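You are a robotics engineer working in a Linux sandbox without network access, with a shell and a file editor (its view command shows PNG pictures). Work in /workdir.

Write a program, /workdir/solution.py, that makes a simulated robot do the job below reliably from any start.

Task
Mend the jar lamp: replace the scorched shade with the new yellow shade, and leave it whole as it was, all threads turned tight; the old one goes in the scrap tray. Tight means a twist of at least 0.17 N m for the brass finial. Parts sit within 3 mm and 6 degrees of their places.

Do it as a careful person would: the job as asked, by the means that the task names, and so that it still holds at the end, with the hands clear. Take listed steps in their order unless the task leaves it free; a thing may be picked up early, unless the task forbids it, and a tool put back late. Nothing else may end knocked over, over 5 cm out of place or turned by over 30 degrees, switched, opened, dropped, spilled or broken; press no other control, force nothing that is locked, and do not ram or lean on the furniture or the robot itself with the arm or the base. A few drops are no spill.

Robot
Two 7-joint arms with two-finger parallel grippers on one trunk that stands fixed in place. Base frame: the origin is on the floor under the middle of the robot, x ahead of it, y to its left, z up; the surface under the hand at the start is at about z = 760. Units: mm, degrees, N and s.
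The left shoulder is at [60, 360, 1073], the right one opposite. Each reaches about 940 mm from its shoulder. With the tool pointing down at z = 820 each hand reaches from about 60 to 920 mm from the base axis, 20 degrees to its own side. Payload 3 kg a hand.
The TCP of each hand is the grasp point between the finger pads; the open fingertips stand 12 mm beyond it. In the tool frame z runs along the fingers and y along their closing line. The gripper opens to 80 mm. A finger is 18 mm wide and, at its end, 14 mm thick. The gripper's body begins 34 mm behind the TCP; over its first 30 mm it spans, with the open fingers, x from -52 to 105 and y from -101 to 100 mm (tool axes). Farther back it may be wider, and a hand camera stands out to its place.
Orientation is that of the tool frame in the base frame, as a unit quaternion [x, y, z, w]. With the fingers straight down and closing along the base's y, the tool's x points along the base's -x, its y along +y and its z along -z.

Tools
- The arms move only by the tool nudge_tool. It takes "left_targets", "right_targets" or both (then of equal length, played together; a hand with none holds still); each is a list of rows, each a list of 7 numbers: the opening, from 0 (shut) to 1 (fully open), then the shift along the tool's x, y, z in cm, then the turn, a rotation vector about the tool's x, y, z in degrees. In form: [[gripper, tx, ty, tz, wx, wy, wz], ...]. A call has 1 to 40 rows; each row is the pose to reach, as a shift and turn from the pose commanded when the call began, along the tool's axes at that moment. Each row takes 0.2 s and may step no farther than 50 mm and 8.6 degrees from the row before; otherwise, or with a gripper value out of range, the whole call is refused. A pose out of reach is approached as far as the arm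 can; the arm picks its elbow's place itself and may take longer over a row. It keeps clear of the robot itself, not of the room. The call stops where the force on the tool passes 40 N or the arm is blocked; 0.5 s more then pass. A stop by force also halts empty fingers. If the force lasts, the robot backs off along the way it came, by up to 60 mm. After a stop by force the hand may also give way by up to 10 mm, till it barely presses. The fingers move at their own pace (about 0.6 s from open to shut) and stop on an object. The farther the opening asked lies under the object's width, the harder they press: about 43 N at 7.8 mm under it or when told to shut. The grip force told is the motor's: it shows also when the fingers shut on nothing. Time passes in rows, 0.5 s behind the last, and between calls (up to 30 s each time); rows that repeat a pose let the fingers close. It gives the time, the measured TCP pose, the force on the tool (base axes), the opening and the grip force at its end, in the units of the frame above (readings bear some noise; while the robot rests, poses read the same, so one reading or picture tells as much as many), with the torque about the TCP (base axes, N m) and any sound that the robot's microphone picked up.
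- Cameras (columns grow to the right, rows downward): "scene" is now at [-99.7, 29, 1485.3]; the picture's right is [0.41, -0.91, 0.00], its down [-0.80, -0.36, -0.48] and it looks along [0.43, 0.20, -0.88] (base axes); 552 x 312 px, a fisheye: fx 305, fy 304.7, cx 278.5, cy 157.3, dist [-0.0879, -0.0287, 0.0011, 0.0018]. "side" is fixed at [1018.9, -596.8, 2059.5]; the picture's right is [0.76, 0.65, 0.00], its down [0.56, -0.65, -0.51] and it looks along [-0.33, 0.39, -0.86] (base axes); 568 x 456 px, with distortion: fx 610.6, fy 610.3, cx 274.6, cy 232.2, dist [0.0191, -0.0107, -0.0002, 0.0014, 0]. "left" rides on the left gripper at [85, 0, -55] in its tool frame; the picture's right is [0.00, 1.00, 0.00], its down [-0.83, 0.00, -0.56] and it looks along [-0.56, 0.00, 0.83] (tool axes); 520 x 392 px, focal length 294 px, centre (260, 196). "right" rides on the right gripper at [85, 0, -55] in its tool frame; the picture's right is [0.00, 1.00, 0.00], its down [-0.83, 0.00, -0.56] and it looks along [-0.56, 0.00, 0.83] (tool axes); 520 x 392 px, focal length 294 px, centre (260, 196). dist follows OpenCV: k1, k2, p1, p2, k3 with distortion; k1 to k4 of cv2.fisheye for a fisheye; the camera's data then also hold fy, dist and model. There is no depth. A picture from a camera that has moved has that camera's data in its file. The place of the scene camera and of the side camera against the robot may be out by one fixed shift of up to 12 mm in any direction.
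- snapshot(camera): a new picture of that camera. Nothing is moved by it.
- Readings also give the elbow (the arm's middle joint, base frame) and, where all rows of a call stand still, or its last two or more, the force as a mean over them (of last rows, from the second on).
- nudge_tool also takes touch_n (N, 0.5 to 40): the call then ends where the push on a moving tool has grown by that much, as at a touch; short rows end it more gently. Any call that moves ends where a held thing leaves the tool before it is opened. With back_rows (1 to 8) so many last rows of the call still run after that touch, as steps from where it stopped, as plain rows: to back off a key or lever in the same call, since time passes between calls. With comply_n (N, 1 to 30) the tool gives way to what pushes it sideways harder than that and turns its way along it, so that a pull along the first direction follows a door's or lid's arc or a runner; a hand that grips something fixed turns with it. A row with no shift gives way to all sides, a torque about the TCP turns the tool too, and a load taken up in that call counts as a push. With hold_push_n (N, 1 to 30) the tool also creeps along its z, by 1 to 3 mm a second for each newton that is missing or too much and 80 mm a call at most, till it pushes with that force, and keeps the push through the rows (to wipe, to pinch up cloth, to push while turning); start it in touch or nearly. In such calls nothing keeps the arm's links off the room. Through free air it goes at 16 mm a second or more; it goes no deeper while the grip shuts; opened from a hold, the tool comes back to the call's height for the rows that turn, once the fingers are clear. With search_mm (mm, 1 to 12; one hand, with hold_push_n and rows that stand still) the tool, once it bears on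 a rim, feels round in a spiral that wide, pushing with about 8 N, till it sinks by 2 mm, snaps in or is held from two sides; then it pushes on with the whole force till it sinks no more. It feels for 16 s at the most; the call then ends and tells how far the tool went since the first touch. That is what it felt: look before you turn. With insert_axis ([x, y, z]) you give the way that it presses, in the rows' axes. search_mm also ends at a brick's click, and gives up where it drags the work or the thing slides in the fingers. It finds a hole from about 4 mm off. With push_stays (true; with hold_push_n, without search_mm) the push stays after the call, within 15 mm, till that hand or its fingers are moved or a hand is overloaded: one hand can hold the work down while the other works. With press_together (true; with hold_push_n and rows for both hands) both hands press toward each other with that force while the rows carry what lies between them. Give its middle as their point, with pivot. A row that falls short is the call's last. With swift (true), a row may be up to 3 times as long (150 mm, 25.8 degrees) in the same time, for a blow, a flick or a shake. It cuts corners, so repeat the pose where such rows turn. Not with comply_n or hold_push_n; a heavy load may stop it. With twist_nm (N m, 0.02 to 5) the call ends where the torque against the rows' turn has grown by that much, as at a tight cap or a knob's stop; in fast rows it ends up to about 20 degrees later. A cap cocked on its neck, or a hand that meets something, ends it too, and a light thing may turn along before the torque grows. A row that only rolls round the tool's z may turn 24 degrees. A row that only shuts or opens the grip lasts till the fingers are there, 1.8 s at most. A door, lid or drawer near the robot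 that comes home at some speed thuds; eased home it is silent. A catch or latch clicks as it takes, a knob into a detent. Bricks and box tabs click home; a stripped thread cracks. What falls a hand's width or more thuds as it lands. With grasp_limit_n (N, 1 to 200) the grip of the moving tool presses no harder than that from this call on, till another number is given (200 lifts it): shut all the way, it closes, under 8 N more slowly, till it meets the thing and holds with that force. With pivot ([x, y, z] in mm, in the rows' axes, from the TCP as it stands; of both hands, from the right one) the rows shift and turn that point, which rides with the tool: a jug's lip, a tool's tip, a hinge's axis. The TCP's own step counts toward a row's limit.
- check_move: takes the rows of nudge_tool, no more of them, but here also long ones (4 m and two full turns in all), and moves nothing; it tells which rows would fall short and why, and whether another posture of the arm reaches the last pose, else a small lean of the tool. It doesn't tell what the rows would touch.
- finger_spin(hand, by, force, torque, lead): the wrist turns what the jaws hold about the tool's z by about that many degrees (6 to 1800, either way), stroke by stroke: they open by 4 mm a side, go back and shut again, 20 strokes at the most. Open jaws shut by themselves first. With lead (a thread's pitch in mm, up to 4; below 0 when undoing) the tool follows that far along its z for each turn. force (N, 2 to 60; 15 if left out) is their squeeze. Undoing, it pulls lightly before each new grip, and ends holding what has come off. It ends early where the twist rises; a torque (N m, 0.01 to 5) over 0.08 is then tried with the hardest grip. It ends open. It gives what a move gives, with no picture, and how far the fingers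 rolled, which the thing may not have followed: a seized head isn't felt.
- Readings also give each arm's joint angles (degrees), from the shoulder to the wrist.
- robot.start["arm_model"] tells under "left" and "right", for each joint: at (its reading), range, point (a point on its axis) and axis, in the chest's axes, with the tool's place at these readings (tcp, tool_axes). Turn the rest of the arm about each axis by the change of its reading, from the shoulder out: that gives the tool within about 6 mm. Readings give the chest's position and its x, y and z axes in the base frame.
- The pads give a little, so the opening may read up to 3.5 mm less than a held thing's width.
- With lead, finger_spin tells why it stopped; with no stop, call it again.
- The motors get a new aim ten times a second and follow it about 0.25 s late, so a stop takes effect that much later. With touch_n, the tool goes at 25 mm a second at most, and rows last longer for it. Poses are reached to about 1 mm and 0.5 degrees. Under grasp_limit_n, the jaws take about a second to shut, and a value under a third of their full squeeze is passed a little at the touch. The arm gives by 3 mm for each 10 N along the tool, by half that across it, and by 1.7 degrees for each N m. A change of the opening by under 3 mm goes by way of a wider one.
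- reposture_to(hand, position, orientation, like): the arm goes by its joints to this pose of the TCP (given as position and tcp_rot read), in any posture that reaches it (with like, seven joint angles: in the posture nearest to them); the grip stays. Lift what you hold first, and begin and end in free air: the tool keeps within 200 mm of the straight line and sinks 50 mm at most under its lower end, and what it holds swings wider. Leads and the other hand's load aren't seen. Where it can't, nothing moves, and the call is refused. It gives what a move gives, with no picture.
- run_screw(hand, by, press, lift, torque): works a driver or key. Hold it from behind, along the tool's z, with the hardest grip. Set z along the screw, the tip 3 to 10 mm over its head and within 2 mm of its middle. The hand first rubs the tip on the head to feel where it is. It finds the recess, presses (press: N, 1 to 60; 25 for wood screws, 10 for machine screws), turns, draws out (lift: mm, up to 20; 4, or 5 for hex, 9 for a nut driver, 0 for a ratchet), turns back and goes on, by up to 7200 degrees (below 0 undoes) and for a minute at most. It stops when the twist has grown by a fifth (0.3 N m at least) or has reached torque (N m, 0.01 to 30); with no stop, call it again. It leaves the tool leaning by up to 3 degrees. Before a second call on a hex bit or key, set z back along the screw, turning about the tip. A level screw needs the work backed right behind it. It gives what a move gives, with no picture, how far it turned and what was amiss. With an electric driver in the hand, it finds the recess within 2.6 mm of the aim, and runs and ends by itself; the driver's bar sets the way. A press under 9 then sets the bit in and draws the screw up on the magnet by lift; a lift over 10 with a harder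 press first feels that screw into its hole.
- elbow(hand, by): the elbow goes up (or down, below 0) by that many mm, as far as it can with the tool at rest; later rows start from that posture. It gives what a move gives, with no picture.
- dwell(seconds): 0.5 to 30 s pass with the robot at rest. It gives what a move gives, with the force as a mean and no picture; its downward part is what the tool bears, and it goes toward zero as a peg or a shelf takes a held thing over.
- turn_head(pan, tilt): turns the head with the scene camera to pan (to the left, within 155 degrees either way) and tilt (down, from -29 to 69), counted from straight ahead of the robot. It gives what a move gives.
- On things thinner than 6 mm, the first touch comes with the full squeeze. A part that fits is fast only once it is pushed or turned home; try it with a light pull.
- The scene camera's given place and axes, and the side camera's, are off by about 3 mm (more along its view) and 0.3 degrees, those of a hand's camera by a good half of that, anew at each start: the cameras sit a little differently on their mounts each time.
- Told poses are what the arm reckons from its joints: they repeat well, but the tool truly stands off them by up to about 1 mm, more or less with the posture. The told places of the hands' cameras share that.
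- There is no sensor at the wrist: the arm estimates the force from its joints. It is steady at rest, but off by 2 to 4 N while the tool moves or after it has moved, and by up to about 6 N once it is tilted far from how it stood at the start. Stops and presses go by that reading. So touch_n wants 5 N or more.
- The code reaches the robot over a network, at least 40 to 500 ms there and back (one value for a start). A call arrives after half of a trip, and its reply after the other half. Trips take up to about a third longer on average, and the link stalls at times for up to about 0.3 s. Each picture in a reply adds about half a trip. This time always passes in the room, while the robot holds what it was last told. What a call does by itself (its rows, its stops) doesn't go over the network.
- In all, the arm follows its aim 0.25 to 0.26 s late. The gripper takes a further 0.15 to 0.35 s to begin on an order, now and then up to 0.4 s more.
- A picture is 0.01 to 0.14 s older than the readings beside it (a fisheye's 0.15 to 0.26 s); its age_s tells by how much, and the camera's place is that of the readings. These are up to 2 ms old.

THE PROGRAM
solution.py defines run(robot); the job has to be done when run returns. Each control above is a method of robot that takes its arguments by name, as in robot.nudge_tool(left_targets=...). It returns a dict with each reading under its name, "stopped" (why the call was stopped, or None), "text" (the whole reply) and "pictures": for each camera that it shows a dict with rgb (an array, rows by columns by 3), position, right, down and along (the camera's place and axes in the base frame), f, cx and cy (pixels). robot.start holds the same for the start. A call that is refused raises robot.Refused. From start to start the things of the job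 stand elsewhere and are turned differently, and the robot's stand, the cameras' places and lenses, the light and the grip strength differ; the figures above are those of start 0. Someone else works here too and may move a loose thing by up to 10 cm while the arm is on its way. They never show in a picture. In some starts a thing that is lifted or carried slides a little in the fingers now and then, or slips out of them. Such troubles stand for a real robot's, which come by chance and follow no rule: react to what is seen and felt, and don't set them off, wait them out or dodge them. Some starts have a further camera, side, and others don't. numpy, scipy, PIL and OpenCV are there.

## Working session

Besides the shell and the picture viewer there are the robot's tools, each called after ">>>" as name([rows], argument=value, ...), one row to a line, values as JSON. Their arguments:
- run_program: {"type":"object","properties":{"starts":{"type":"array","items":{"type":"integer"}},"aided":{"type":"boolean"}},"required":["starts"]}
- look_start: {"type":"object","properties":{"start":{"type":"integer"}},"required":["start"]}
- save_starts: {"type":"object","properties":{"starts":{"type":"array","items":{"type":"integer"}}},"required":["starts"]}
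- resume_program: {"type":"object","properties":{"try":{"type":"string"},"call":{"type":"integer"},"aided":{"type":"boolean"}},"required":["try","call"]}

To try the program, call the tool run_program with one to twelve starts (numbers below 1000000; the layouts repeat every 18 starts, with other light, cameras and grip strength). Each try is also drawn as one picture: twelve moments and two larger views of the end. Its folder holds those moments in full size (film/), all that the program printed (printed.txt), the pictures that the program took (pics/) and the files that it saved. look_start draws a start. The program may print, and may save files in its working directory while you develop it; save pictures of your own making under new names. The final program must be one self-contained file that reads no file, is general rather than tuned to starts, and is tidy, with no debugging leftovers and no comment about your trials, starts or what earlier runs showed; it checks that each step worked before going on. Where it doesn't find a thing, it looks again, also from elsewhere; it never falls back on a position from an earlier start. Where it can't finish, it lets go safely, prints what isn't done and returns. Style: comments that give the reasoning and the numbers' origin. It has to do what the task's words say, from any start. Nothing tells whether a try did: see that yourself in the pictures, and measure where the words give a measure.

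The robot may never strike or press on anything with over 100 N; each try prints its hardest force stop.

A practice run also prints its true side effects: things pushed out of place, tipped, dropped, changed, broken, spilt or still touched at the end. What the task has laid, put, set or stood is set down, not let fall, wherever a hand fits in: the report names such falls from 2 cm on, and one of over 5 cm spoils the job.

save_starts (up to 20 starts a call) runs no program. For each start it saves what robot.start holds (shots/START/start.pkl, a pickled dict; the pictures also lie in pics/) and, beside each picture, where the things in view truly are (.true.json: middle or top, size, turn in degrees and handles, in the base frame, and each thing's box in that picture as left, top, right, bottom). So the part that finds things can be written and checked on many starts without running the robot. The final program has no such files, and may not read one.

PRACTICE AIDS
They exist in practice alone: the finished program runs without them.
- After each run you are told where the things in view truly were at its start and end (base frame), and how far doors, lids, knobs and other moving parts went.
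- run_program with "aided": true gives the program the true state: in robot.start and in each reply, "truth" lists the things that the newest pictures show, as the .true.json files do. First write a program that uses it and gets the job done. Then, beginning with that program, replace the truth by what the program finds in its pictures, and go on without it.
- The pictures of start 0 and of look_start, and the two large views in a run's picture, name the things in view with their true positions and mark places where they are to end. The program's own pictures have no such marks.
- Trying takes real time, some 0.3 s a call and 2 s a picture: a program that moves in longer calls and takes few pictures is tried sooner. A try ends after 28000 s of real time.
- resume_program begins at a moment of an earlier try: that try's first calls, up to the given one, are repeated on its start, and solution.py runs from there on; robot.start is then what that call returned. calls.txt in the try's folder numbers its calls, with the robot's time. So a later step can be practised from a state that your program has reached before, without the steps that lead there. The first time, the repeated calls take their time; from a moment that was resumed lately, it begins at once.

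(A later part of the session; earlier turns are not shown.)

```bash
cd /workdir && sed -n 420,671p src/d_job.py; cat src/z_debug.py
```

```text
                if abs(wrap(self.lamp.yaw - yaw, 120)) > 12:
                    hand.roll(-wrap(self.lamp.yaw - yaw, 120), pace=4)
                    raise Setback('the lamp turned along with the finial')
                stroke -= 24
            hand.roll(stroke)
            if gap > THREAD_PITCH * THREAD_TURNS - 0.5 and self.comes_off(hand):
                return
        raise Setback('the finial does not come off')

    def comes_off(self, hand):
        """A light pull: on the last of the thread it meets the lamp's weight, about 12 N."""
        hand.rest()
        before = hand.read('force')[2]
        if hand.feel_toward(hand.pose.shifted(14 * UP), pace=2) > 4:
            return False
        hand.rest()
        if hand.read('force')[2] < before - 8:
            hand.go(hand.pose.shifted(-14 * UP), pace=2)
            return False
        self.gap = None
        hand.load, hand.held = self.finial, upright(-HEAD_GRIP * UP)
        return True

    def finial_rests(self, hand, spot):
        """(merit, hand pose) for the ways to leave the held finial on that spot."""
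        for wrist, pitch in product(range(-135, 136, 15), range(-30, 61, 2)):
            attitude = hand.above(spot, wrist).R @ turn([0, pitch, 0]) @ hand.held.R
            lowest = (np.vstack(FINIAL_PIECES) @ attitude[2]).min()
            rest = Pose(spot - at_height(HEAD_GRIP * attitude[:, 2], lowest), attitude)
            if rest.tilt < 15:      # it tips over from 22 degrees on; from less it rocks upright
                merit = 200 - 8 * rest.tilt - abs(wrist - hand.wrist(hand.pose)) / 50
            elif abs(rest.tilt - 90) < 2:       # or else lying so that the next grip can right it
                merit = -abs(hand.wrist(upright(spot, heading(-attitude[:, 2])))) / 5 - abs(pitch)
            else:
                continue
            pose = rest @ hand.held.inverse()
            clearance = self.clearance(hand, pose, FINIAL_OPENING)
            if clearance > 5 and hand.to_spare(pose) > 5:
                yield merit + min(clearance, 40) + min(hand.to_spare(pose), 30) / 3, pose

    def best_in_reach(self, hand, choices):
        for _, pose in sorted(choices, key=lambda choice: -choice[0])[:15]:
            if pose.tilt < 5 or hand.can_go(pose):
                return pose
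        return None

    def put_finial_down(self, hand):
        """On a bare spot of the table; standing, if the way that it is held allows."""
        unfit = []
        for _ in range(4):
            spot = self.free_spot(self.finial, [hand], hand.pose.p, unfit)
            unfit.append(spot)
            goal = self.best_in_reach(hand, self.finial_rests(hand, spot))
            if goal is None:
                continue
            self.travel(hand, upright(goal.p + 130 * UP, goal.yaw), pace=25)
            view = hand.look()
            if view.mean(view.wood | view.dark, spot + square_grid(24, 4)) < 0.8:
                continue
            if goal.tilt > 5:
                hand.go(goal.shifted(130 * UP))
            hand.go(goal.shifted(20 * UP), pace=25)
            if hand.feel_toward(goal.shifted(-8 * UP), pace=3) < 14:
                left = hand.pose @ hand.held
                self.finial.pose = upright(at_height(left.p, TABLE)) if left.tilt < 45 else left
                self.release(hand, FINIAL_OPENING)
                return
        raise Setback('no spot was found for the finial')

    def take_finial_off(self):
        hand = self.nearest_hand(self.lamp.p)
        self.inspect(hand, self.old)
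        if self.gap is not None:
            self.unscrew(hand)
            self.put_finial_down(hand)

    def inspect_finial(self, hand):
        for _ in range(4):
            expected = self.finial.pose
            if self.spot_finial(self.look_down(hand, expected.p, TRAVEL - 60), 150):
                if apart(expected.p, self.finial.pose.p) < 30:
                    return
            elif not any(self.spot_finial(view, 400) for view in self.overviews()):
                break
        raise Setback('the finial is nowhere in sight')

    def finial_grips(self, hand):
        """(merit, hand pose) for the ways to take the loose finial by its head."""
        finial = self.finial.pose
        head = finial.place(HEAD_GRIP * UP)
        if finial.tilt < 45:        # straight from above, or leaning away from what is in the way
            ways = [(hand.above(head, wrist).yaw, pitch, 0.0,
                     -2 * abs(pitch) - abs(wrist - hand.wrist(hand.pose)) / 50)
                    for wrist, pitch in product(range(-150, 151, 15), (0, -25, 25, 45))]
        else:
            # The gripper's body lets it lean 24 degrees toward the camera and 56 the other way.
            # Taken at the one end and left at the other, the finial is within 10 of upright.
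            # The TCP stays 5.5 mm short of its axis, so that the fingertips clear the table.
            yaw = heading(-finial.R[:, 2])
            ways = [(yaw, -24, 5.5, 100)] + [(yaw + back, pitch, 5.5, -abs(pitch))
                                             for back, pitch in product((0, 180), (0, -20, 20, 40))]
        for yaw, pitch, short, merit in ways:
            pose = Pose(head, about_z(yaw) @ turn([0, pitch, 0])) @ upright(short * UP)
            clearance = self.clearance(hand, pose, FINIAL_OPENING)
            if clearance > 3 and hand.reaches(pose):
                yield merit + min(clearance, 30), pose

    def pick_finial(self, hand):
        hand.set_fingers(FINIAL_OPENING)
        grip = self.best_in_reach(hand, self.finial_grips(hand))
        if grip is None:
            raise Setback('the finial lies where the fingers cannot get at it')
        self.travel(hand, grip @ upright(36 * UP))
        evidence, pose = settle_finial(hand.look(), self.finial.pose, 8)
        if evidence < SURE or np.linalg.norm(turn_vector(pose.R @ self.finial.pose.R.T)) > 15:
            raise Setback('the finial has been moved')
        if pose.tilt < 45:
            pose = Pose(pose.p, self.finial.pose.R)
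        grip, self.finial.pose = pose @ self.finial.pose.inverse() @ grip, pose
        hand.go_exactly(grip @ upright(30 * UP))
        if hand.feel_toward(grip) > 4:
            raise Setback('the fingers met something beside the finial')
        hand.set_fingers(0)
        if abs(hand.width - HEAD_WIDTH) > 3:
            raise Setback('the fingers missed the finial')
        hand.load, hand.held = self.finial, hand.pose.inverse() @ pose
        hand.go(hand.pose @ upright(30 * UP), pace=10)

    def fetch_finial(self, hand):
        """Gets the finial into that hand, in line with the fingers."""
        for _ in range(4):
            self.inspect_finial(hand)
            self.pick_finial(hand)
            if hand.held.tilt < 10:
                return
            self.put_finial_down(hand)
        raise Setback('the finial does not stay standing')

    def set_finial_on_stud(self, hand):
        def over_hub(gap):
            held = hand.held
            yaw = hand.above(self.lamp.p, STROKE / 2).yaw + held.yaw
            return upright(self.lamp.p + (HUB_TOP + gap) * UP, yaw) @ held.inverse()

        self.travel(hand, over_hub(45), pace=25)
        view = hand.look()
        evidence, lamp = settle_shade(view, self.lamp, self.shape_at(ON_LAMP), LEVEL)
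        seen, self.finial.pose = settle_finial(view, hand.pose @ hand.held, 2, (2, 2, 2, 3, 3, 0.01))
        if evidence < SURE:
            raise Setback('the lamp is not where it was')
        self.lamp = self.new.pose = lamp
        hand.held = hand.pose.inverse() @ self.finial.pose
        hand.go_exactly(over_hub(STUD_HEIGHT + 3))
        hand.feel_toward(over_hub(2), pace=2)
        gap = (hand.pose @ hand.held).p[2] - self.lamp.p[2] - HUB_TOP
        if gap > THREAD_PITCH * THREAD_TURNS + 2.5:
            raise Setback('the finial missed the stud')
        hand.load, self.gap = None, gap

    def twist(self, hand):
        """The torque against tightening, as a mean: one reading is off by 0.05 N m."""
        hand.rest(1.0)
        return hand.read('torque')[2]

    def tighten(self, hand):
        """In small steps, till the twist is well over what is asked or the pads slip at it.
        False if the finial turns out not to be down yet."""
        self.grip_head(hand, self.new, 60)
        idle, push, twists = self.twist(hand), self.lamp_push(hand), []
        hand.stay(4, hold_push_n=push, push_stays=True)
        for _ in range(20):
            hand.roll(-4, pace=2, hold_push_n=push, push_stays=True)
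            twists.append(self.twist(hand) - idle)
            if len(twists) > 1 and np.mean(twists[-2:]) > TWIST_AIM:
                break
            if len(twists) > 4 and np.median(twists[-5:]) > TIGHT + 0.05:
                break
        else:
            return False
        print(f'The finial was tightened to {max(twists[-3:]):.2f} N m.')
        return True

    def fasten_finial(self):
        hand = self.nearest_hand(self.lamp.p)
        self.inspect(hand, self.new)
        if self.gap is None:
            self.fetch_finial(hand)
            self.set_finial_on_stud(hand)
        for _ in range(20):
            self.grip_head(hand, self.new, STROKE / 2)
            # Near the seat it goes slowly: a stop takes effect a quarter of a second late.
            near = self.gap < 2.0
            stopped = hand.roll(-STROKE, pace=7 if near else 23, hold_push_n=8, twist_nm=0.17)
            if stopped and near and self.tighten(hand):
                self.release(hand, FINIAL_OPENING)
                return
        raise Setback('the finial does not get tight')

    # -- The whole

    def check(self):
        self.inspect(self.nearest_hand(self.lamp.p), self.new)
        if not self.is_seated(self.new) or self.gap is None or self.gap > 1.5:
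            raise GiveUp('the lamp is not whole')

    def put_down(self):
        """Leaves both hands empty and open, above everything."""
        for hand in self.hands:
            if hand.load is self.finial:
                self.put_finial_down(hand)
            elif hand.load:
                hand.rise(CARRY)
                spot = at_height(self.free_spot(hand.load, [hand], hand.pose.p), ON_TABLE)
                goals = self.shade_goals(hand, hand.held.inverse(), spot)
                self.stand_shade(hand, max(goals, key=lambda pair: pair[0])[1])
            elif hand.pose.p[2] < TRAVEL - 5:
                if hand.opening == 0:
                    hand.set_fingers(hand.width + 22)
                hand.rise(TRAVEL, pace=15)

    def persist(self, step, attempts=6):
        for attempt in range(attempts):
            try:
                if attempt:
                    self.put_down()
                return step()
            except Setback as trouble:
                print(f'Setback: {trouble}.')
                last = trouble
        raise GiveUp(last)


def run(robot):
    job = Job(robot)
    steps = [('find the lamp, the yellow shade and the tray', job.survey),
             ('take the finial off', job.take_finial_off),
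             ('put the scorched shade in the tray', job.scrap_old_shade),
             ('seat the yellow shade on the lamp', job.fit_new_shade),
             ('screw the finial on tight', job.fasten_finial),
             ('check the lamp', job.check)]
    try:
        while steps:
            job.persist(steps[0][1])
            print(f'Done: {steps.pop(0)[0]}.')
    except GiveUp as reason:
        print(f'Stopped, as {reason}. Not done: {"; ".join(name for name, _ in steps)}.')
    try:
        job.persist(job.put_down, attempts=3)
        for hand in job.hands:
            job.park(hand)
    except (GiveUp, Setback) as reason:
        print(f'The hands could not be cleared, as {reason}.')


# ======== development hook (not part of the final program)
import pickle as _pk, traceback as _tb, sys as _sys, time as _time
_LOG = open('log.txt', 'w'); _T = {}; _ST = {'n': 0, 't': 0}
def _log(*a):
    _LOG.write(f"[{_ST['t']:6.1f}] " + ' '.join(str(x) for x in a) + '\n'); _LOG.flush()
def _r(v, n=1): return '(' + ','.join(f'{x:.{n}f}' for x in v) + ')'
def _ps(p): return f'{_r(p.p)} yaw {p.yaw:.1f} tilt {p.tilt:.1f}'
def _truth(rep):
    t = rep.get('truth')
    if t:
        for th in (t['things'] if isinstance(t, dict) else t):
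            if 'centre' in th and 'peg' not in th['name']:
                key = (th['centre'], th.get('yaw'), th.get('tilt'))
                if _T.get(th['name'], {}).get('key') != key:
                    _log('      TRUTH', th['name'], key)
                _T[th['name']] = dict(th, key=key)
class _Robot:
    def __init__(s, r): s._r = r; s.start = r.start; s.Refused = r.Refused; s.calls = 0
    def __getattr__(s, name):
        f = getattr(s._r, name)
        def g(**kw):
            rep = f(**kw); s.calls += 1
            _ST['t'] = rep.get('time', _ST['t'])
            if name == 'nudge_tool':
                h = 'left' if 'left_targets' in kw else 'right'; _ST['h'] = h
                rows = kw[h + '_targets']; P = Pose(np.array(rep[h + '_position']), Rotation.from_quat(rep[h + '_tcp_rot']).as_matrix() @ FLIP)
                extra = [l for l in rep['text'].split('\n') if l and not l.startswith(('left', 'right', 'chest', 'head', 'time'))]
                _log(f'#{s.calls}', h[0], len(rows), 'rows', _r(rows[-1]), {k: (round(v, 2) if isinstance(v, float) else v) for k, v in kw.items() if 'targets' not in k} or '', '->', _ps(P), 'F', _r(rep[h + '_force']), 'Tz', rep[h + '_torque'][2], 'w', rep[h + '_gripper_width'], rep[h + '_grip_force'], 'j7', rep[h + '_joint angles'][6], extra or '')
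            elif name == 'dwell' and kw['seconds'] > 0.6:
                h = _ST['h']; _log(f'#{s.calls} dwell F', _r(rep[h + '_force']), 'T', _r(rep[h + '_torque'], 2))
            elif name == 'snapshot':
                _log(f'#{s.calls} snapshot', kw['camera'], 'view', _ST['n'])
            _truth(rep)
            return rep
        return g
_look = Hand.look
def _dlook(self):
    v = _look(self)
    _pk.dump({'eye': v.eye, 'hand': tuple(self.pose), 'width': self.width, 'side': self.side, 'truth': dict(_T), 'pic': _ST['pic']}, open(f"view_{_ST['n']:03d}.pkl", 'wb'))
    _ST['n'] += 1
    return v
Hand.look = _dlook
_vinit = View.__init__
def _dinit(self, picture, eye, in_the_way): _ST['pic'] = picture; _vinit(self, picture, eye, in_the_way)
View.__init__ = _dinit
def _wrap_fn(name):
    f = globals()[name]
    def g(*a, **k):
        _ST['d'] = _ST.get('d', 0) + 1; t0 = _time.process_time()
        try: out = f(*a, **k)
        finally: _ST['d'] -= 1
        if _ST['d'] == 0:
            if isinstance(out, list): txt = ' | '.join(f'{e:.2f} {_ps(p)}' for e, p in sorted(out, key=lambda q: -q[0])[:3])
            elif isinstance(out, tuple): txt = f'{out[0]:.2f} {_ps(out[1])}'
            else: txt = out if out is None else f'{out:.2f}'
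            _log('   ', name, txt, f'({_time.process_time() - t0:.1f}s)')
        return out
    globals()[name] = g
for _n in [n for n in list(globals()) if n.startswith(('find_', 'settle_')) or n in ('finial_gap', 'rim_yellowness')]: _wrap_fn(_n)
def _wrap_m(cls, name):
    f = getattr(cls, name)
    def g(self, *a, **k):
        _log('>>', name, *[getattr(x, 'side', getattr(x, 'name', '')) for x in a])
        try: out = f(self, *a, **k)
        except (Setback, GiveUp) as e:
            _log('!!', name, type(e).__name__, e); raise
        if name == 'correct_mount': _log('    mount', _r(self.mount - CAMERA_MOUNT, 2))
        if name == 'free_spot': _log('    spot', _r(out))
        if name == 'see_held_shade': _log('    held', _ps(a[0].held))
        return out
    setattr(cls, name, g)
_wrap_m(Hand, 'correct_mount')
for _n, _f in list(vars(Job).items()):
    if callable(_f) and not _n.startswith(('_', 'is_')) and _n not in ('park', 'travel', 'nearest_hand', 'overviews', 'standing_things', 'clearance', 'shape_at', 'shade_grips', 'shade_goals', 'head_grip', 'lamp_push', 'twist', 'persist', 'look_down', 'plan_carry', 'finial_grips', 'finial_rests', 'best_in_reach', 'lookouts'):
        _wrap_m(Job, _n)
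_run = run
def run(robot):
    r = _Robot(robot); _truth(robot.start)
    try: _run(r)
    except Exception: _log(_tb.format_exc()); raise
    finally: print('calls', r.calls, 'views', _ST['n'], 't', _ST['t'])
```

```bash
cd /workdir && cat src/b_vision.py
```

```text
# ---- Outlines: what a part's edges are, seen from an eye given in the part's own frame.
# Each gives points on the edges and the edges' directions there.

def circle(radius, z, count):
    angles = np.arange(count) * 2 * np.pi / count
    cos, sin = np.cos(angles), np.sin(angles)
    return np.c_[radius * cos, radius * sin, np.full(count, z)], np.c_[-sin, cos, 0 * cos]


def lathe(profile, lift=0.0):
    return np.vstack([circle(radius, z + lift, 36)[0] for radius, z in profile])


def joined(*outlines):
    return tuple(np.vstack(part) for part in zip(*outlines))


def only(outline, keep):
    return outline[0][keep], outline[1][keep]


def wire_edges(line, radius, eye):
    """Both edges of a round wire along the line."""
    points, tangents = line
    aside = unit(np.cross(tangents, points - eye)) * radius
    return joined((points + aside, tangents), (points - aside, tangents))


class Silhouette:
    """The common outline of some convex pieces. Edges of brass on brass are too faint to use."""

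    def __init__(self, pieces, eye):
        self.eye = eye
        ahead = unit(pieces[0].mean(0) - eye)
        across = unit(np.cross(ahead, np.eye(3)[np.abs(ahead).argmin()]))
        self.axes = np.array([across, np.cross(ahead, across), ahead])
        self.loops = [piece[cv2.convexHull(self.flat(piece), returnPoints=False)[:, 0]]
                      for piece in pieces]

    def flat(self, points):
        local = (points - self.eye) @ self.axes.T
        return (1000 * local[:, :2] / np.maximum(local[:, 2:], 1)).astype(np.float32)

    def covers(self, points, but=None):
        spots = self.flat(points)
        covered = np.zeros(len(points), bool)
        for loop in self.loops:
            if loop is not but:
                corners = self.flat(loop)
                sides, to = np.roll(corners, -1, 0) - corners, spots[:, None] - corners
                covered |= (sides[:, 0] * to[..., 1] > sides[:, 1] * to[..., 0]).all(1)
        return covered

    def edges(self, spacing):
        found = []
        for loop in self.loops:
            sides = np.roll(loop, -1, 0) - loop
            lengths = np.linalg.norm(np.cross(sides, self.axes[2]), axis=1)
            ends = np.cumsum(lengths)
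            marks = np.arange(spacing / 2, ends[-1], spacing)
            i = np.searchsorted(ends, marks)
            points = loop[i] + sides[i] * (1 - (ends[i] - marks) / lengths[i])[:, None]
            found.append(only((points, unit(sides[i])), ~self.covers(points, but=loop)))
        return joined(*found)


FINIAL_PIECES = [lathe(HEAD_PROFILE), lathe(NECK_PROFILE)]
LAMP_TOP_PIECES = [lathe([(HUB_RADIUS, 0), (HUB_RADIUS, -SADDLE_THICKNESS)]),
                   lathe([(STUD_RADIUS, 0), (STUD_RADIUS, STUD_HEIGHT - 1),
                          (STUD_RADIUS - 1, STUD_HEIGHT)])]
HUB_PIECE = lathe([(HUB_RADIUS, HUB_TOP), (HUB_RADIUS, HUB_BOTTOM)])
RIM_LINE = circle(SHADE_RADIUS - RIM_WIRE, -RIM_WIRE, 96)


def spoke_lines():
    hub, rim = (np.array([radius, 0, z]) for radius, z in SPOKE_ENDS)
    points = hub + np.linspace(0.08, 0.9, 20)[:, None] * (rim - hub)
    tangents = np.tile(unit(rim - hub), (len(points), 1))
    return joined(*[(points @ about_z(a).T, tangents @ about_z(a).T) for a in (0, 120, 240)])


SPOKE_LINES = spoke_lines()


def finial_outline(eye):
    """Frame: the middle of its base, z up its axis."""
    return Silhouette(FINIAL_PIECES, eye).edges(1.0)


def saddle_outline(eye):
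    """Frame: the foot of the stud."""
    return Silhouette(LAMP_TOP_PIECES, eye).edges(1.0)


def shade_outline(eye, on_lamp=False, gap=None):
    """Frame: the middle of its top, z up, x along a spoke. gap: from the hub up to the finial."""
    pieces = [HUB_PIECE]
    if on_lamp:
        pieces += [piece + HUB_BOTTOM * UP for piece in LAMP_TOP_PIECES]
    if gap is not None:
        pieces += [piece + (HUB_TOP + gap) * UP for piece in FINIAL_PIECES]
    middle = Silhouette(pieces, eye)
    spokes = wire_edges(SPOKE_LINES, SPOKE_WIRE, eye)
    parts = [wire_edges(RIM_LINE, RIM_WIRE, eye), middle.edges(1.5),
             only(spokes, ~middle.covers(spokes[0]))]
    if not on_lamp:
        parts.append(circle(HUB_HOLE, HUB_TOP, 12))
    # The lower rim shows from inside, through the top, and from outside where it faces the eye.
    low = circle(SHADE_RADIUS - RIM_WIRE, RIM_WIRE - SHADE_HEIGHT, 72)
    points, tangents = wire_edges(low, RIM_WIRE, eye)
    inner = apart(points, 0 * UP) < SHADE_RADIUS - RIM_WIRE
    at_top = points + (eye - points) * points[:, 2:] / (points[:, 2:] - eye[2])
    through_top = (apart(at_top, 0 * UP) < SHADE_RADIUS - 7) & ~middle.covers(points)
    facing = ((eye - points)[:, :2] * points[:, :2]).sum(1) > 7 * SHADE_RADIUS
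    parts.append(only((points, tangents), np.where(inner, through_top, facing)))
    return joined(*parts)


def tray_lines(half, count):
    """The straight stretches of a square, without the tray's round corners."""
    along = np.linspace(-0.8, 0.8, count) * TRAY_HALF
    points = np.c_[np.full(count, half), along, 0 * along]
    tangents = np.tile([0.0, 1.0, 0.0], (count, 1))
    return joined(*[(points @ about_z(a).T, tangents @ about_z(a).T) for a in range(0, 360, 90)])


TRAY_PIECE = np.vstack([tray_lines(TRAY_HALF, 2)[0],
                        tray_lines(TRAY_HALF, 2)[0] - TRAY_HEIGHT * UP])


def tray_outline(eye):
    """Frame: the middle of its rim."""
    return joined(Silhouette([TRAY_PIECE], eye).edges(5.0), tray_lines(TRAY_HALF - TRAY_WALL, 20))


# ---- Pictures

class View:
    """One picture of a hand camera, with what is needed to hold outlines against it."""

    def __init__(self, picture, eye, in_the_way):
        self.eye = eye
        self.axes = np.array([picture['right'], picture['down'], picture['along']], float)
        self.focal = picture['f']
        self.centre = np.array([picture['cx'], picture['cy']]) - 0.5    # pixels count from 0
        # Logarithms make an edge as strong in shadow as in the sun; 12 levels tame the grain.
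        rgb = cv2.GaussianBlur(np.asarray(picture['rgb'], np.float32), (0, 0), 0.6)
        red, green, blue = np.moveaxis(np.log(rgb + 12), 2, 0)
        self.light, self.yellow, self.red = (red + green + blue) / 3, green - blue, red - green
        self.colour = np.dstack([self.light, self.yellow, self.red])
        # Brass has a yellow of 0.7 to 1.3, wood of 0.2 to 0.5 with as much red, the floor no red.
        self.brass = np.clip(np.minimum(self.yellow - 0.35, self.yellow - self.red - 0.1) / 0.3,
                             0, 1) * (self.red > -0.05)
        self.wood = (self.red > 0.14) & (self.red < 0.65) & (self.yellow < 0.7) & (self.light < 5.1)
        self.pale = (abs(self.yellow - 0.1) < 0.22) & (abs(self.red - 0.05) < 0.17) & (self.light > 3.9)
        self.grey = (abs(self.yellow - 0.05) < 0.15) & (abs(self.red) < 0.2) & (self.light > 3.7)
        self.blue = (self.red < -0.12) & (self.yellow < 0.05)
        self.dark = self.light < 3.9
        self.clear = np.zeros(self.light.shape, np.float32)
        self.clear[3:-3, 3:-3] = 1
        for piece in in_the_way:
            corners = np.clip(self.project(piece), -5000, 5000).round().astype(np.int32)
            cv2.fillConvexPoly(self.clear, cv2.convexHull(corners), 0)
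        self._gradients = {}

    def project(self, points):
        local = (points - self.eye) @ self.axes.T
        return local[..., :2] / np.maximum(local[..., 2:], 1) * self.focal + self.centre

    def on_plane(self, pixels, z):
        rays = np.c_[(pixels - self.centre) / self.focal, np.ones(len(pixels))] @ self.axes
        return self.eye + rays * ((z - self.eye[2]) / np.minimum(rays[:, 2], -1e-3))[:, None]

    def pixels_per_mm(self, point):
        return self.focal / max(np.linalg.norm(point - self.eye), 1)

    @staticmethod
    def sample(image, pixels):
        """Interpolated values of the image; zero outside it."""
        flat = pixels.reshape(-1, 2).astype(np.float32)
        rows = np.pad(flat, ((0, 1024 - len(flat) % 1024), (0, 0))).reshape(-1, 1024, 2)
        values = cv2.remap(image.astype(np.float32, copy=False), rows, None, cv2.INTER_LINEAR)
        return values.reshape(-1, *image.shape[2:])[:len(flat)].reshape(
            pixels.shape[:-1] + image.shape[2:])

    def sees(self, points):
        return self.sample(self.clear, self.project(points)) > 0.5

    def mean(self, image, points):
        """The image's mean over those of the points that are in sight."""
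        seen = self.sees(points)
        return (self.sample(image, self.project(points)) * seen).sum(-1) / (seen.sum(-1) + 1e-6)

    def normals(self, points, tangents):
        pixels = self.project(points)
        along = unit(self.project(points + 0.1 * tangents) - pixels)
        return pixels, np.stack([-along[..., 1], along[..., 0]], -1)

    def edge_score(self, points, tangents, blur):
        """From 0 to 1: how well edges in the picture run along the outline (on the last axis)."""
        if blur not in self._gradients:
            down, right = np.gradient(cv2.GaussianBlur(self.colour, (0, 0), blur), axis=(0, 1))
            products = [(a * b).sum(2) for a, b in ((right, right), (right, down), (down, down))]
            self._gradients[blur] = np.dstack(products + [self.clear]) * self.clear[..., None]
        pixels, normals = self.normals(points, tangents)
        xx, xy, yy, seen = np.moveaxis(self.sample(self._gradients[blur], pixels), -1, 0)
        nx, ny = normals[..., 0], normals[..., 1]
        across = np.maximum(xx * nx * nx + 2 * xy * nx * ny + yy * ny * ny, 0)
        # Grain and edges that merely cross the outline change along it as well, and so drop out.
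        edge = np.maximum(np.sqrt(across) - 1.5 * np.sqrt(np.maximum(xx + yy - across, 0)), 0)
        edge *= np.hypot(1, blur)
        # An outline that is more than half out of sight can't earn the full score.
        return (edge / (edge + 0.04)).sum(-1) / np.maximum(seen.sum(-1), seen.shape[-1] / 2)

    def nearest_edges(self, pixels, normals, span):
        """How far along each normal the best edge within span pixels lies, and its weight."""
        steps = np.arange(-span - 1, span + 1.01, 0.5)
        beside = np.array([-1.2, 0, 1.2])[:, None] * (normals[:, None, None, ::-1] * [1, -1])
        spots = pixels[:, None, None] + steps[:, None, None] * normals[:, None, None] + beside
        profile = self.sample(self.colour, spots).mean(2)
        slope = np.linalg.norm(profile[:, 2:] - profile[:, :-2], axis=2)
        before, here, after, steps = slope[:, :-2], slope[:, 1:-1], slope[:, 2:], steps[2:-2]
        merit = here * (here >= before) * (here > after) * np.exp(-0.5 * (steps / span / 0.6) ** 2)
        best = np.arange(len(pixels)), merit.argmax(1)
        a, b, c = before[best], here[best], after[best]
        offsets = steps[best[1]] + 0.25 * (a - c) / np.minimum(a - 2 * b + c, -1e-6)
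        weights = b * b / (b * b + 0.05 ** 2) * (merit[best] > 0) * self.sample(self.clear, pixels)
        return np.where(weights > 0, offsets, 0), weights

    def outline(self, shape, pose):
        points, tangents = shape(pose.inverse().place(self.eye))
        return pose.place(points), tangents @ pose.R.T

    def score(self, shape, pose):
        return float(self.edge_score(*self.outline(shape, pose), 0.6))

    def slide(self, shape, pose, shifts, blur):
        """The pose, moved by the one of the shifts that lays the outline best on the edges."""
        points, tangents = self.outline(shape, pose)
        scores = self.edge_score(points + shifts[:, None], tangents, blur)
        return pose.shifted(shifts[scores.argmax()])

    def fit(self, shape, pose, slack, spans=(3, 2, 2, 1.5, 1.5)):
        """Robust least squares onto the edges. slack: how far the pose may be off in x, y, z
        (mm) and about them (degrees)."""
        start, prior = pose, 1 / np.square(slack)
        for span in spans:
            points, tangents = self.outline(shape, pose)
            pixels, normals = self.normals(points, tangents)
            offsets, weights = self.nearest_edges(pixels, normals, span)
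            motions = [*np.eye(3), *(np.radians(np.cross(a, points - pose.p)) for a in np.eye(3))]
            slopes = np.stack([((self.project(points + motion / 100) - pixels) * normals).sum(1)
                               for motion in motions], 1) * 100
            gone = np.r_[pose.p - start.p, turn_vector(pose.R @ start.R.T)]
            step = np.zeros(6)
            for _ in range(4):
                trust = weights / (1 + ((offsets - slopes @ step) / (0.35 * span)) ** 2)
                step = np.linalg.solve(slopes.T @ (slopes * trust[:, None]) + np.diag(prior),
                                       slopes.T @ (trust * offsets) - prior * gone)
            pose = Pose(pose.p + step[:3], turn(step[3:]) @ pose.R)
        return pose

    def lattice(self, z, step):
        """The points of a level grid over the work area that are in sight."""
        points = square_grid(800, step, [z]) + [600, 0, 0]
        points = points[np.abs(points[:, 0] - 650) < 400]
        return points[self.sees(points)]


def peaks(points, scores, spacing, count):
    """Indices of the best scores whose points lie at least spacing apart."""
    scores, found = np.array(scores, float), []
    while len(found) < count and len(scores) and scores.max() > 0:
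        found.append(scores.argmax())
        scores[np.linalg.norm(points - points[found[-1]], axis=1) < spacing] = 0
    return found


def lattice_scores(view, places, line, blur):
    """The edge score of an outline at each of the places, in batches that bound the memory."""
    batches = np.array_split(places, len(places) // 4000 + 1)
    return np.concatenate([view.edge_score(line[0] + batch[:, None], line[1], blur)
                           for batch in batches])


def blur_for(view, point):
    """A blur that lets an edge be 2.5 mm off at that point."""
    return float(np.clip(np.round(2.5 * view.pixels_per_mm(point)), 1, 4))


# ---- Finding the parts. Each finder gives (evidence, pose) pairs. Real parts have an evidence of
# 0.6 and more, clutter and shadows one of 0.45 at the most.

SURE = 0.52
LIKELY = 0.38                               # enough for a part that is found just where it was
FREE = (9, 9, 9, 3, 3, 9)                   # slack of a fit in all six ways
LEVEL = (9, 9, 9, 0.01, 0.01, 9)            # ... of a thing that is known to stand level
RESTING = (9, 9, 0.05, 0.01, 0.01, 9)       # ... and whose height is known as well


def sure(found):
    return sorted((pair for pair in found if pair[0] > SURE), key=lambda pair: -pair[0])


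def shade_evidence(view, shape, pose):
    # Rim and spokes must both be there: a bowl has no spokes, the harp has no rim.
    weaker = min(view.score(partial(wire_edges, line, wire), pose)
                 for line, wire in ((RIM_LINE, RIM_WIRE), (SPOKE_LINES, SPOKE_WIRE)))
    # The hub's colour counts little, as it glints white in the sun. The lining is always pale.
    hub = view.mean(view.brass, pose.place(circle(8, HUB_TOP, 12)[0]))
    wall = lathe([(SHADE_RADIUS - 3, z) for z in (-10, -25, -40)])
    eye = pose.inverse().place(view.eye)
    at_top = wall + (eye - wall) * wall[:, 2:] / (wall[:, 2:] - eye[2])
    lining = view.mean(view.pale, pose.place(wall[apart(at_top, 0 * UP) < SHADE_RADIUS - 8]))
    return (view.score(shape, pose) + weaker) / 2 + 0.1 * hub - 0.5 * max(0.75 - lining, 0)


def wall_yellowness(view, pose):
    """The share of a shade's outside that is yellow: a third and more of the new one's."""
    wall = lathe([(SHADE_RADIUS, z) for z in (-20, -45, -70)])
    eye = pose.inverse().place(view.eye)
    facing = wall[:, :2] @ eye[:2] > SHADE_RADIUS ** 2
    return view.mean(view.brass, pose.place(wall[facing]))


def settle_shade(view, guess, shape, slack=FREE):
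    """The shade that lies within a few mm and degrees of the guess."""
    pose = view.slide(shape, guess, square_grid(4, 1, range(-8, 9, 2)), blur_for(view, guess.p) / 2)
    pose = view.fit(shape, view.fit(shape, pose, slack, (5, 4, 3)), slack)
    return shade_evidence(view, shape, pose), pose


def best_spoke_yaw(view, pose):
    turns = [Pose(pose.p, pose.R @ about_z(angle)) for angle in np.arange(-60, 60, 2.0)]
    spokes = partial(wire_edges, SPOKE_LINES, SPOKE_WIRE)
    blur = blur_for(view, pose.p) / 2
    return max(turns, key=lambda turned: view.edge_score(*view.outline(spokes, turned), blur)
               + view.mean(view.brass, turned.place(SPOKE_LINES[0])))


def find_shades(view, z, shape):
    """Upright shades whose top is about at that height: first the rim, then the spokes."""
    places = view.lattice(z, 4)
    rim = joined(circle(SHADE_RADIUS, -RIM_WIRE, 20), circle(SHADE_RADIUS - 2 * RIM_WIRE, 0, 21))
    middle = view.on_plane(view.centre[None], z)[0]
    found = []
    for i in peaks(places, lattice_scores(view, places, rim, blur_for(view, middle)), 12, 6):
        pose = view.fit(partial(wire_edges, RIM_LINE, RIM_WIRE), upright(places[i]), LEVEL,
                        (6, 4, 3))
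        evidence, pose = settle_shade(view, best_spoke_yaw(view, pose), shape, LEVEL)
        # A circle of another size fits only at a wrong height; 8 mm are the camera's own error.
        found.append((evidence - 0.01 * max(abs(pose.p[2] - z) - 8, 0), pose))
    return found


def find_tray(view):
    """Squares of the tray's size that are grey in the corners, which a shade leaves free."""
    places = view.lattice(TABLE + TRAY_HEIGHT, 6)
    places = places[view.mean(view.grey, places[:, None] + circle(88, 0, 16)[0]) > 0.3]
    squares = []
    for yaw in range(0, 90, 5):
        line = [part @ about_z(yaw).T for part in tray_lines(TRAY_HALF - TRAY_WALL / 2, 8)]
        scores = lattice_scores(view, places, line, 1.5)
        squares += [(scores[i], upright(places[i], yaw)) for i in peaks(places, scores, 20, 2)]
    found = []
    for _, pose in sorted(squares, key=lambda pair: -pair[0])[:8]:
        pose = view.slide(tray_outline, pose, square_grid(21, 3), 1.0)
        pose = view.fit(tray_outline, pose, (9, 9, 2, 0.01, 0.01, 9), (5, 4, 3, 2))
        inside = view.mean(view.grey, pose.place(tray_lines(TRAY_HALF - 14, 2)[0]))
        outside = view.mean(view.grey, pose.place(tray_lines(TRAY_HALF + 14, 5)[0]))
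        whole = view.sees(pose.place(tray_lines(TRAY_HALF, 5)[0])).mean()
        found.append((view.score(tray_outline, pose) - 0.5 * max(0.7 - inside, 0)
                      - 0.5 * max(outside - 0.4, 0) - max(0.7 - whole, 0), pose))
    return found


def brass_spots(view, z, count):
    """Places at that height with the most brass around them, and less of it farther out."""
    places = view.lattice(z, 4)
    inner, outer = (view.mean(view.brass, places[:, None] + circle(radius, 0, 8)[0])
                    for radius in (7, 26))
    return places[peaks(places, inner - outer - 0.15, 20, count)]


def settle_saddle(view, guess, within):
    """The lamp's bare top within so many mm of the guess."""
    pose = view.slide(saddle_outline, guess, square_grid(within, 1), blur_for(view, guess.p) / 2)
    pose = view.fit(saddle_outline, pose, RESTING)
    # The blue jar lies straight under it, and shows around the bulb.
    jar = at_height(pose.p, TABLE + JAR_MIDDLE + 25) + lathe([(30, 0), (42, -10)])
    return view.score(saddle_outline, pose) - max(0.25 - view.mean(view.blue, jar), 0), pose


def find_saddle(view):
    return [settle_saddle(view, upright(spot), 8) for spot in brass_spots(view, SADDLE, 6)]


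def finial_evidence(view, pose):
    """It is brass within its outline, and what lies just outside is not."""
    middle = pose.place(20 * UP)
    points = view.outline(finial_outline, pose)[0]
    inside, outside = (view.mean(view.brass, middle + scale * (points - middle))
                       for scale in (0.65, 1.4))
    return view.score(finial_outline, pose) - 0.6 * max(0.6 - inside + outside, 0)


def settle_finial(view, guess, within, slack=RESTING):
    pose = view.slide(finial_outline, guess, square_grid(within, 1), blur_for(view, guess.p) / 2)
    pose = view.fit(finial_outline, pose, slack)
    return finial_evidence(view, pose), pose


def finial_gap(view, shade):
    """How high over that shade's hub the finial sits on the stud; None if it isn't there."""
    seated = shade @ upright(HUB_TOP * UP)
    pose = view.slide(finial_outline, seated, np.arange(-1, 14, 0.5)[:, None] * UP, 1.0)
    pose = view.fit(finial_outline, pose, (0.1, 0.1, 9, 0.01, 0.01, 0.01))
    return pose.p[2] - seated.p[2] if finial_evidence(view, pose) > 0.3 else None


def find_finial(view, floor):
    """The finial on a floor of that height, standing or lying."""
    found = []
    for spot in brass_spots(view, floor + 18, 5):
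        guesses = [upright(at_height(spot, floor))]
        for yaw in range(0, 360, 20):
            lying = Pose(at_height(spot, floor + HEAD_WIDTH / 2), about_z(yaw) @ turn([0, 90, 0]))
            guesses.append(Pose(lying.place(-20 * UP), lying.R))
        found += [settle_finial(view, guess, 10) for guess in guesses]
    return found


class TableMap:
    """Where bare table top has been seen, on a grid."""
    STEP = 5.0

    def __init__(self):
        xs, ys = np.arange(250, 1050, self.STEP), np.arange(-800, 800, self.STEP)
        self.cells = np.stack(np.meshgrid(xs, ys, [TABLE], indexing='ij'), -1)[:, :, 0]
        self.wood = np.zeros(self.cells.shape[:2], bool)
        self.shadow = self.wood.copy()

    def add(self, view):
        pixels, seen = view.project(self.cells), view.sees(self.cells)
        self.wood |= seen & (view.sample(view.wood, pixels) > 0.5)
        self.shadow |= seen & (view.sample(view.dark, pixels) > 0.5)

    def room(self):
        """For each cell, the distance to the nearest thing or to the table's edge."""
        # The top is the hull of the broad wooden patches, without the legs that show below it.
        broad = cv2.morphologyEx(self.wood.astype(np.uint8), cv2.MORPH_OPEN, np.ones((11, 11)))
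        top = np.zeros_like(broad)
        if broad.any():
            cv2.fillConvexPoly(top, cv2.convexHull(cv2.findNonZero(broad)), 1)
        free = cv2.medianBlur(top & (self.wood | self.shadow), 3)
        return cv2.distanceTransform(np.pad(free, 1), cv2.DIST_L2, 5)[1:-1, 1:-1] * self.STEP
```

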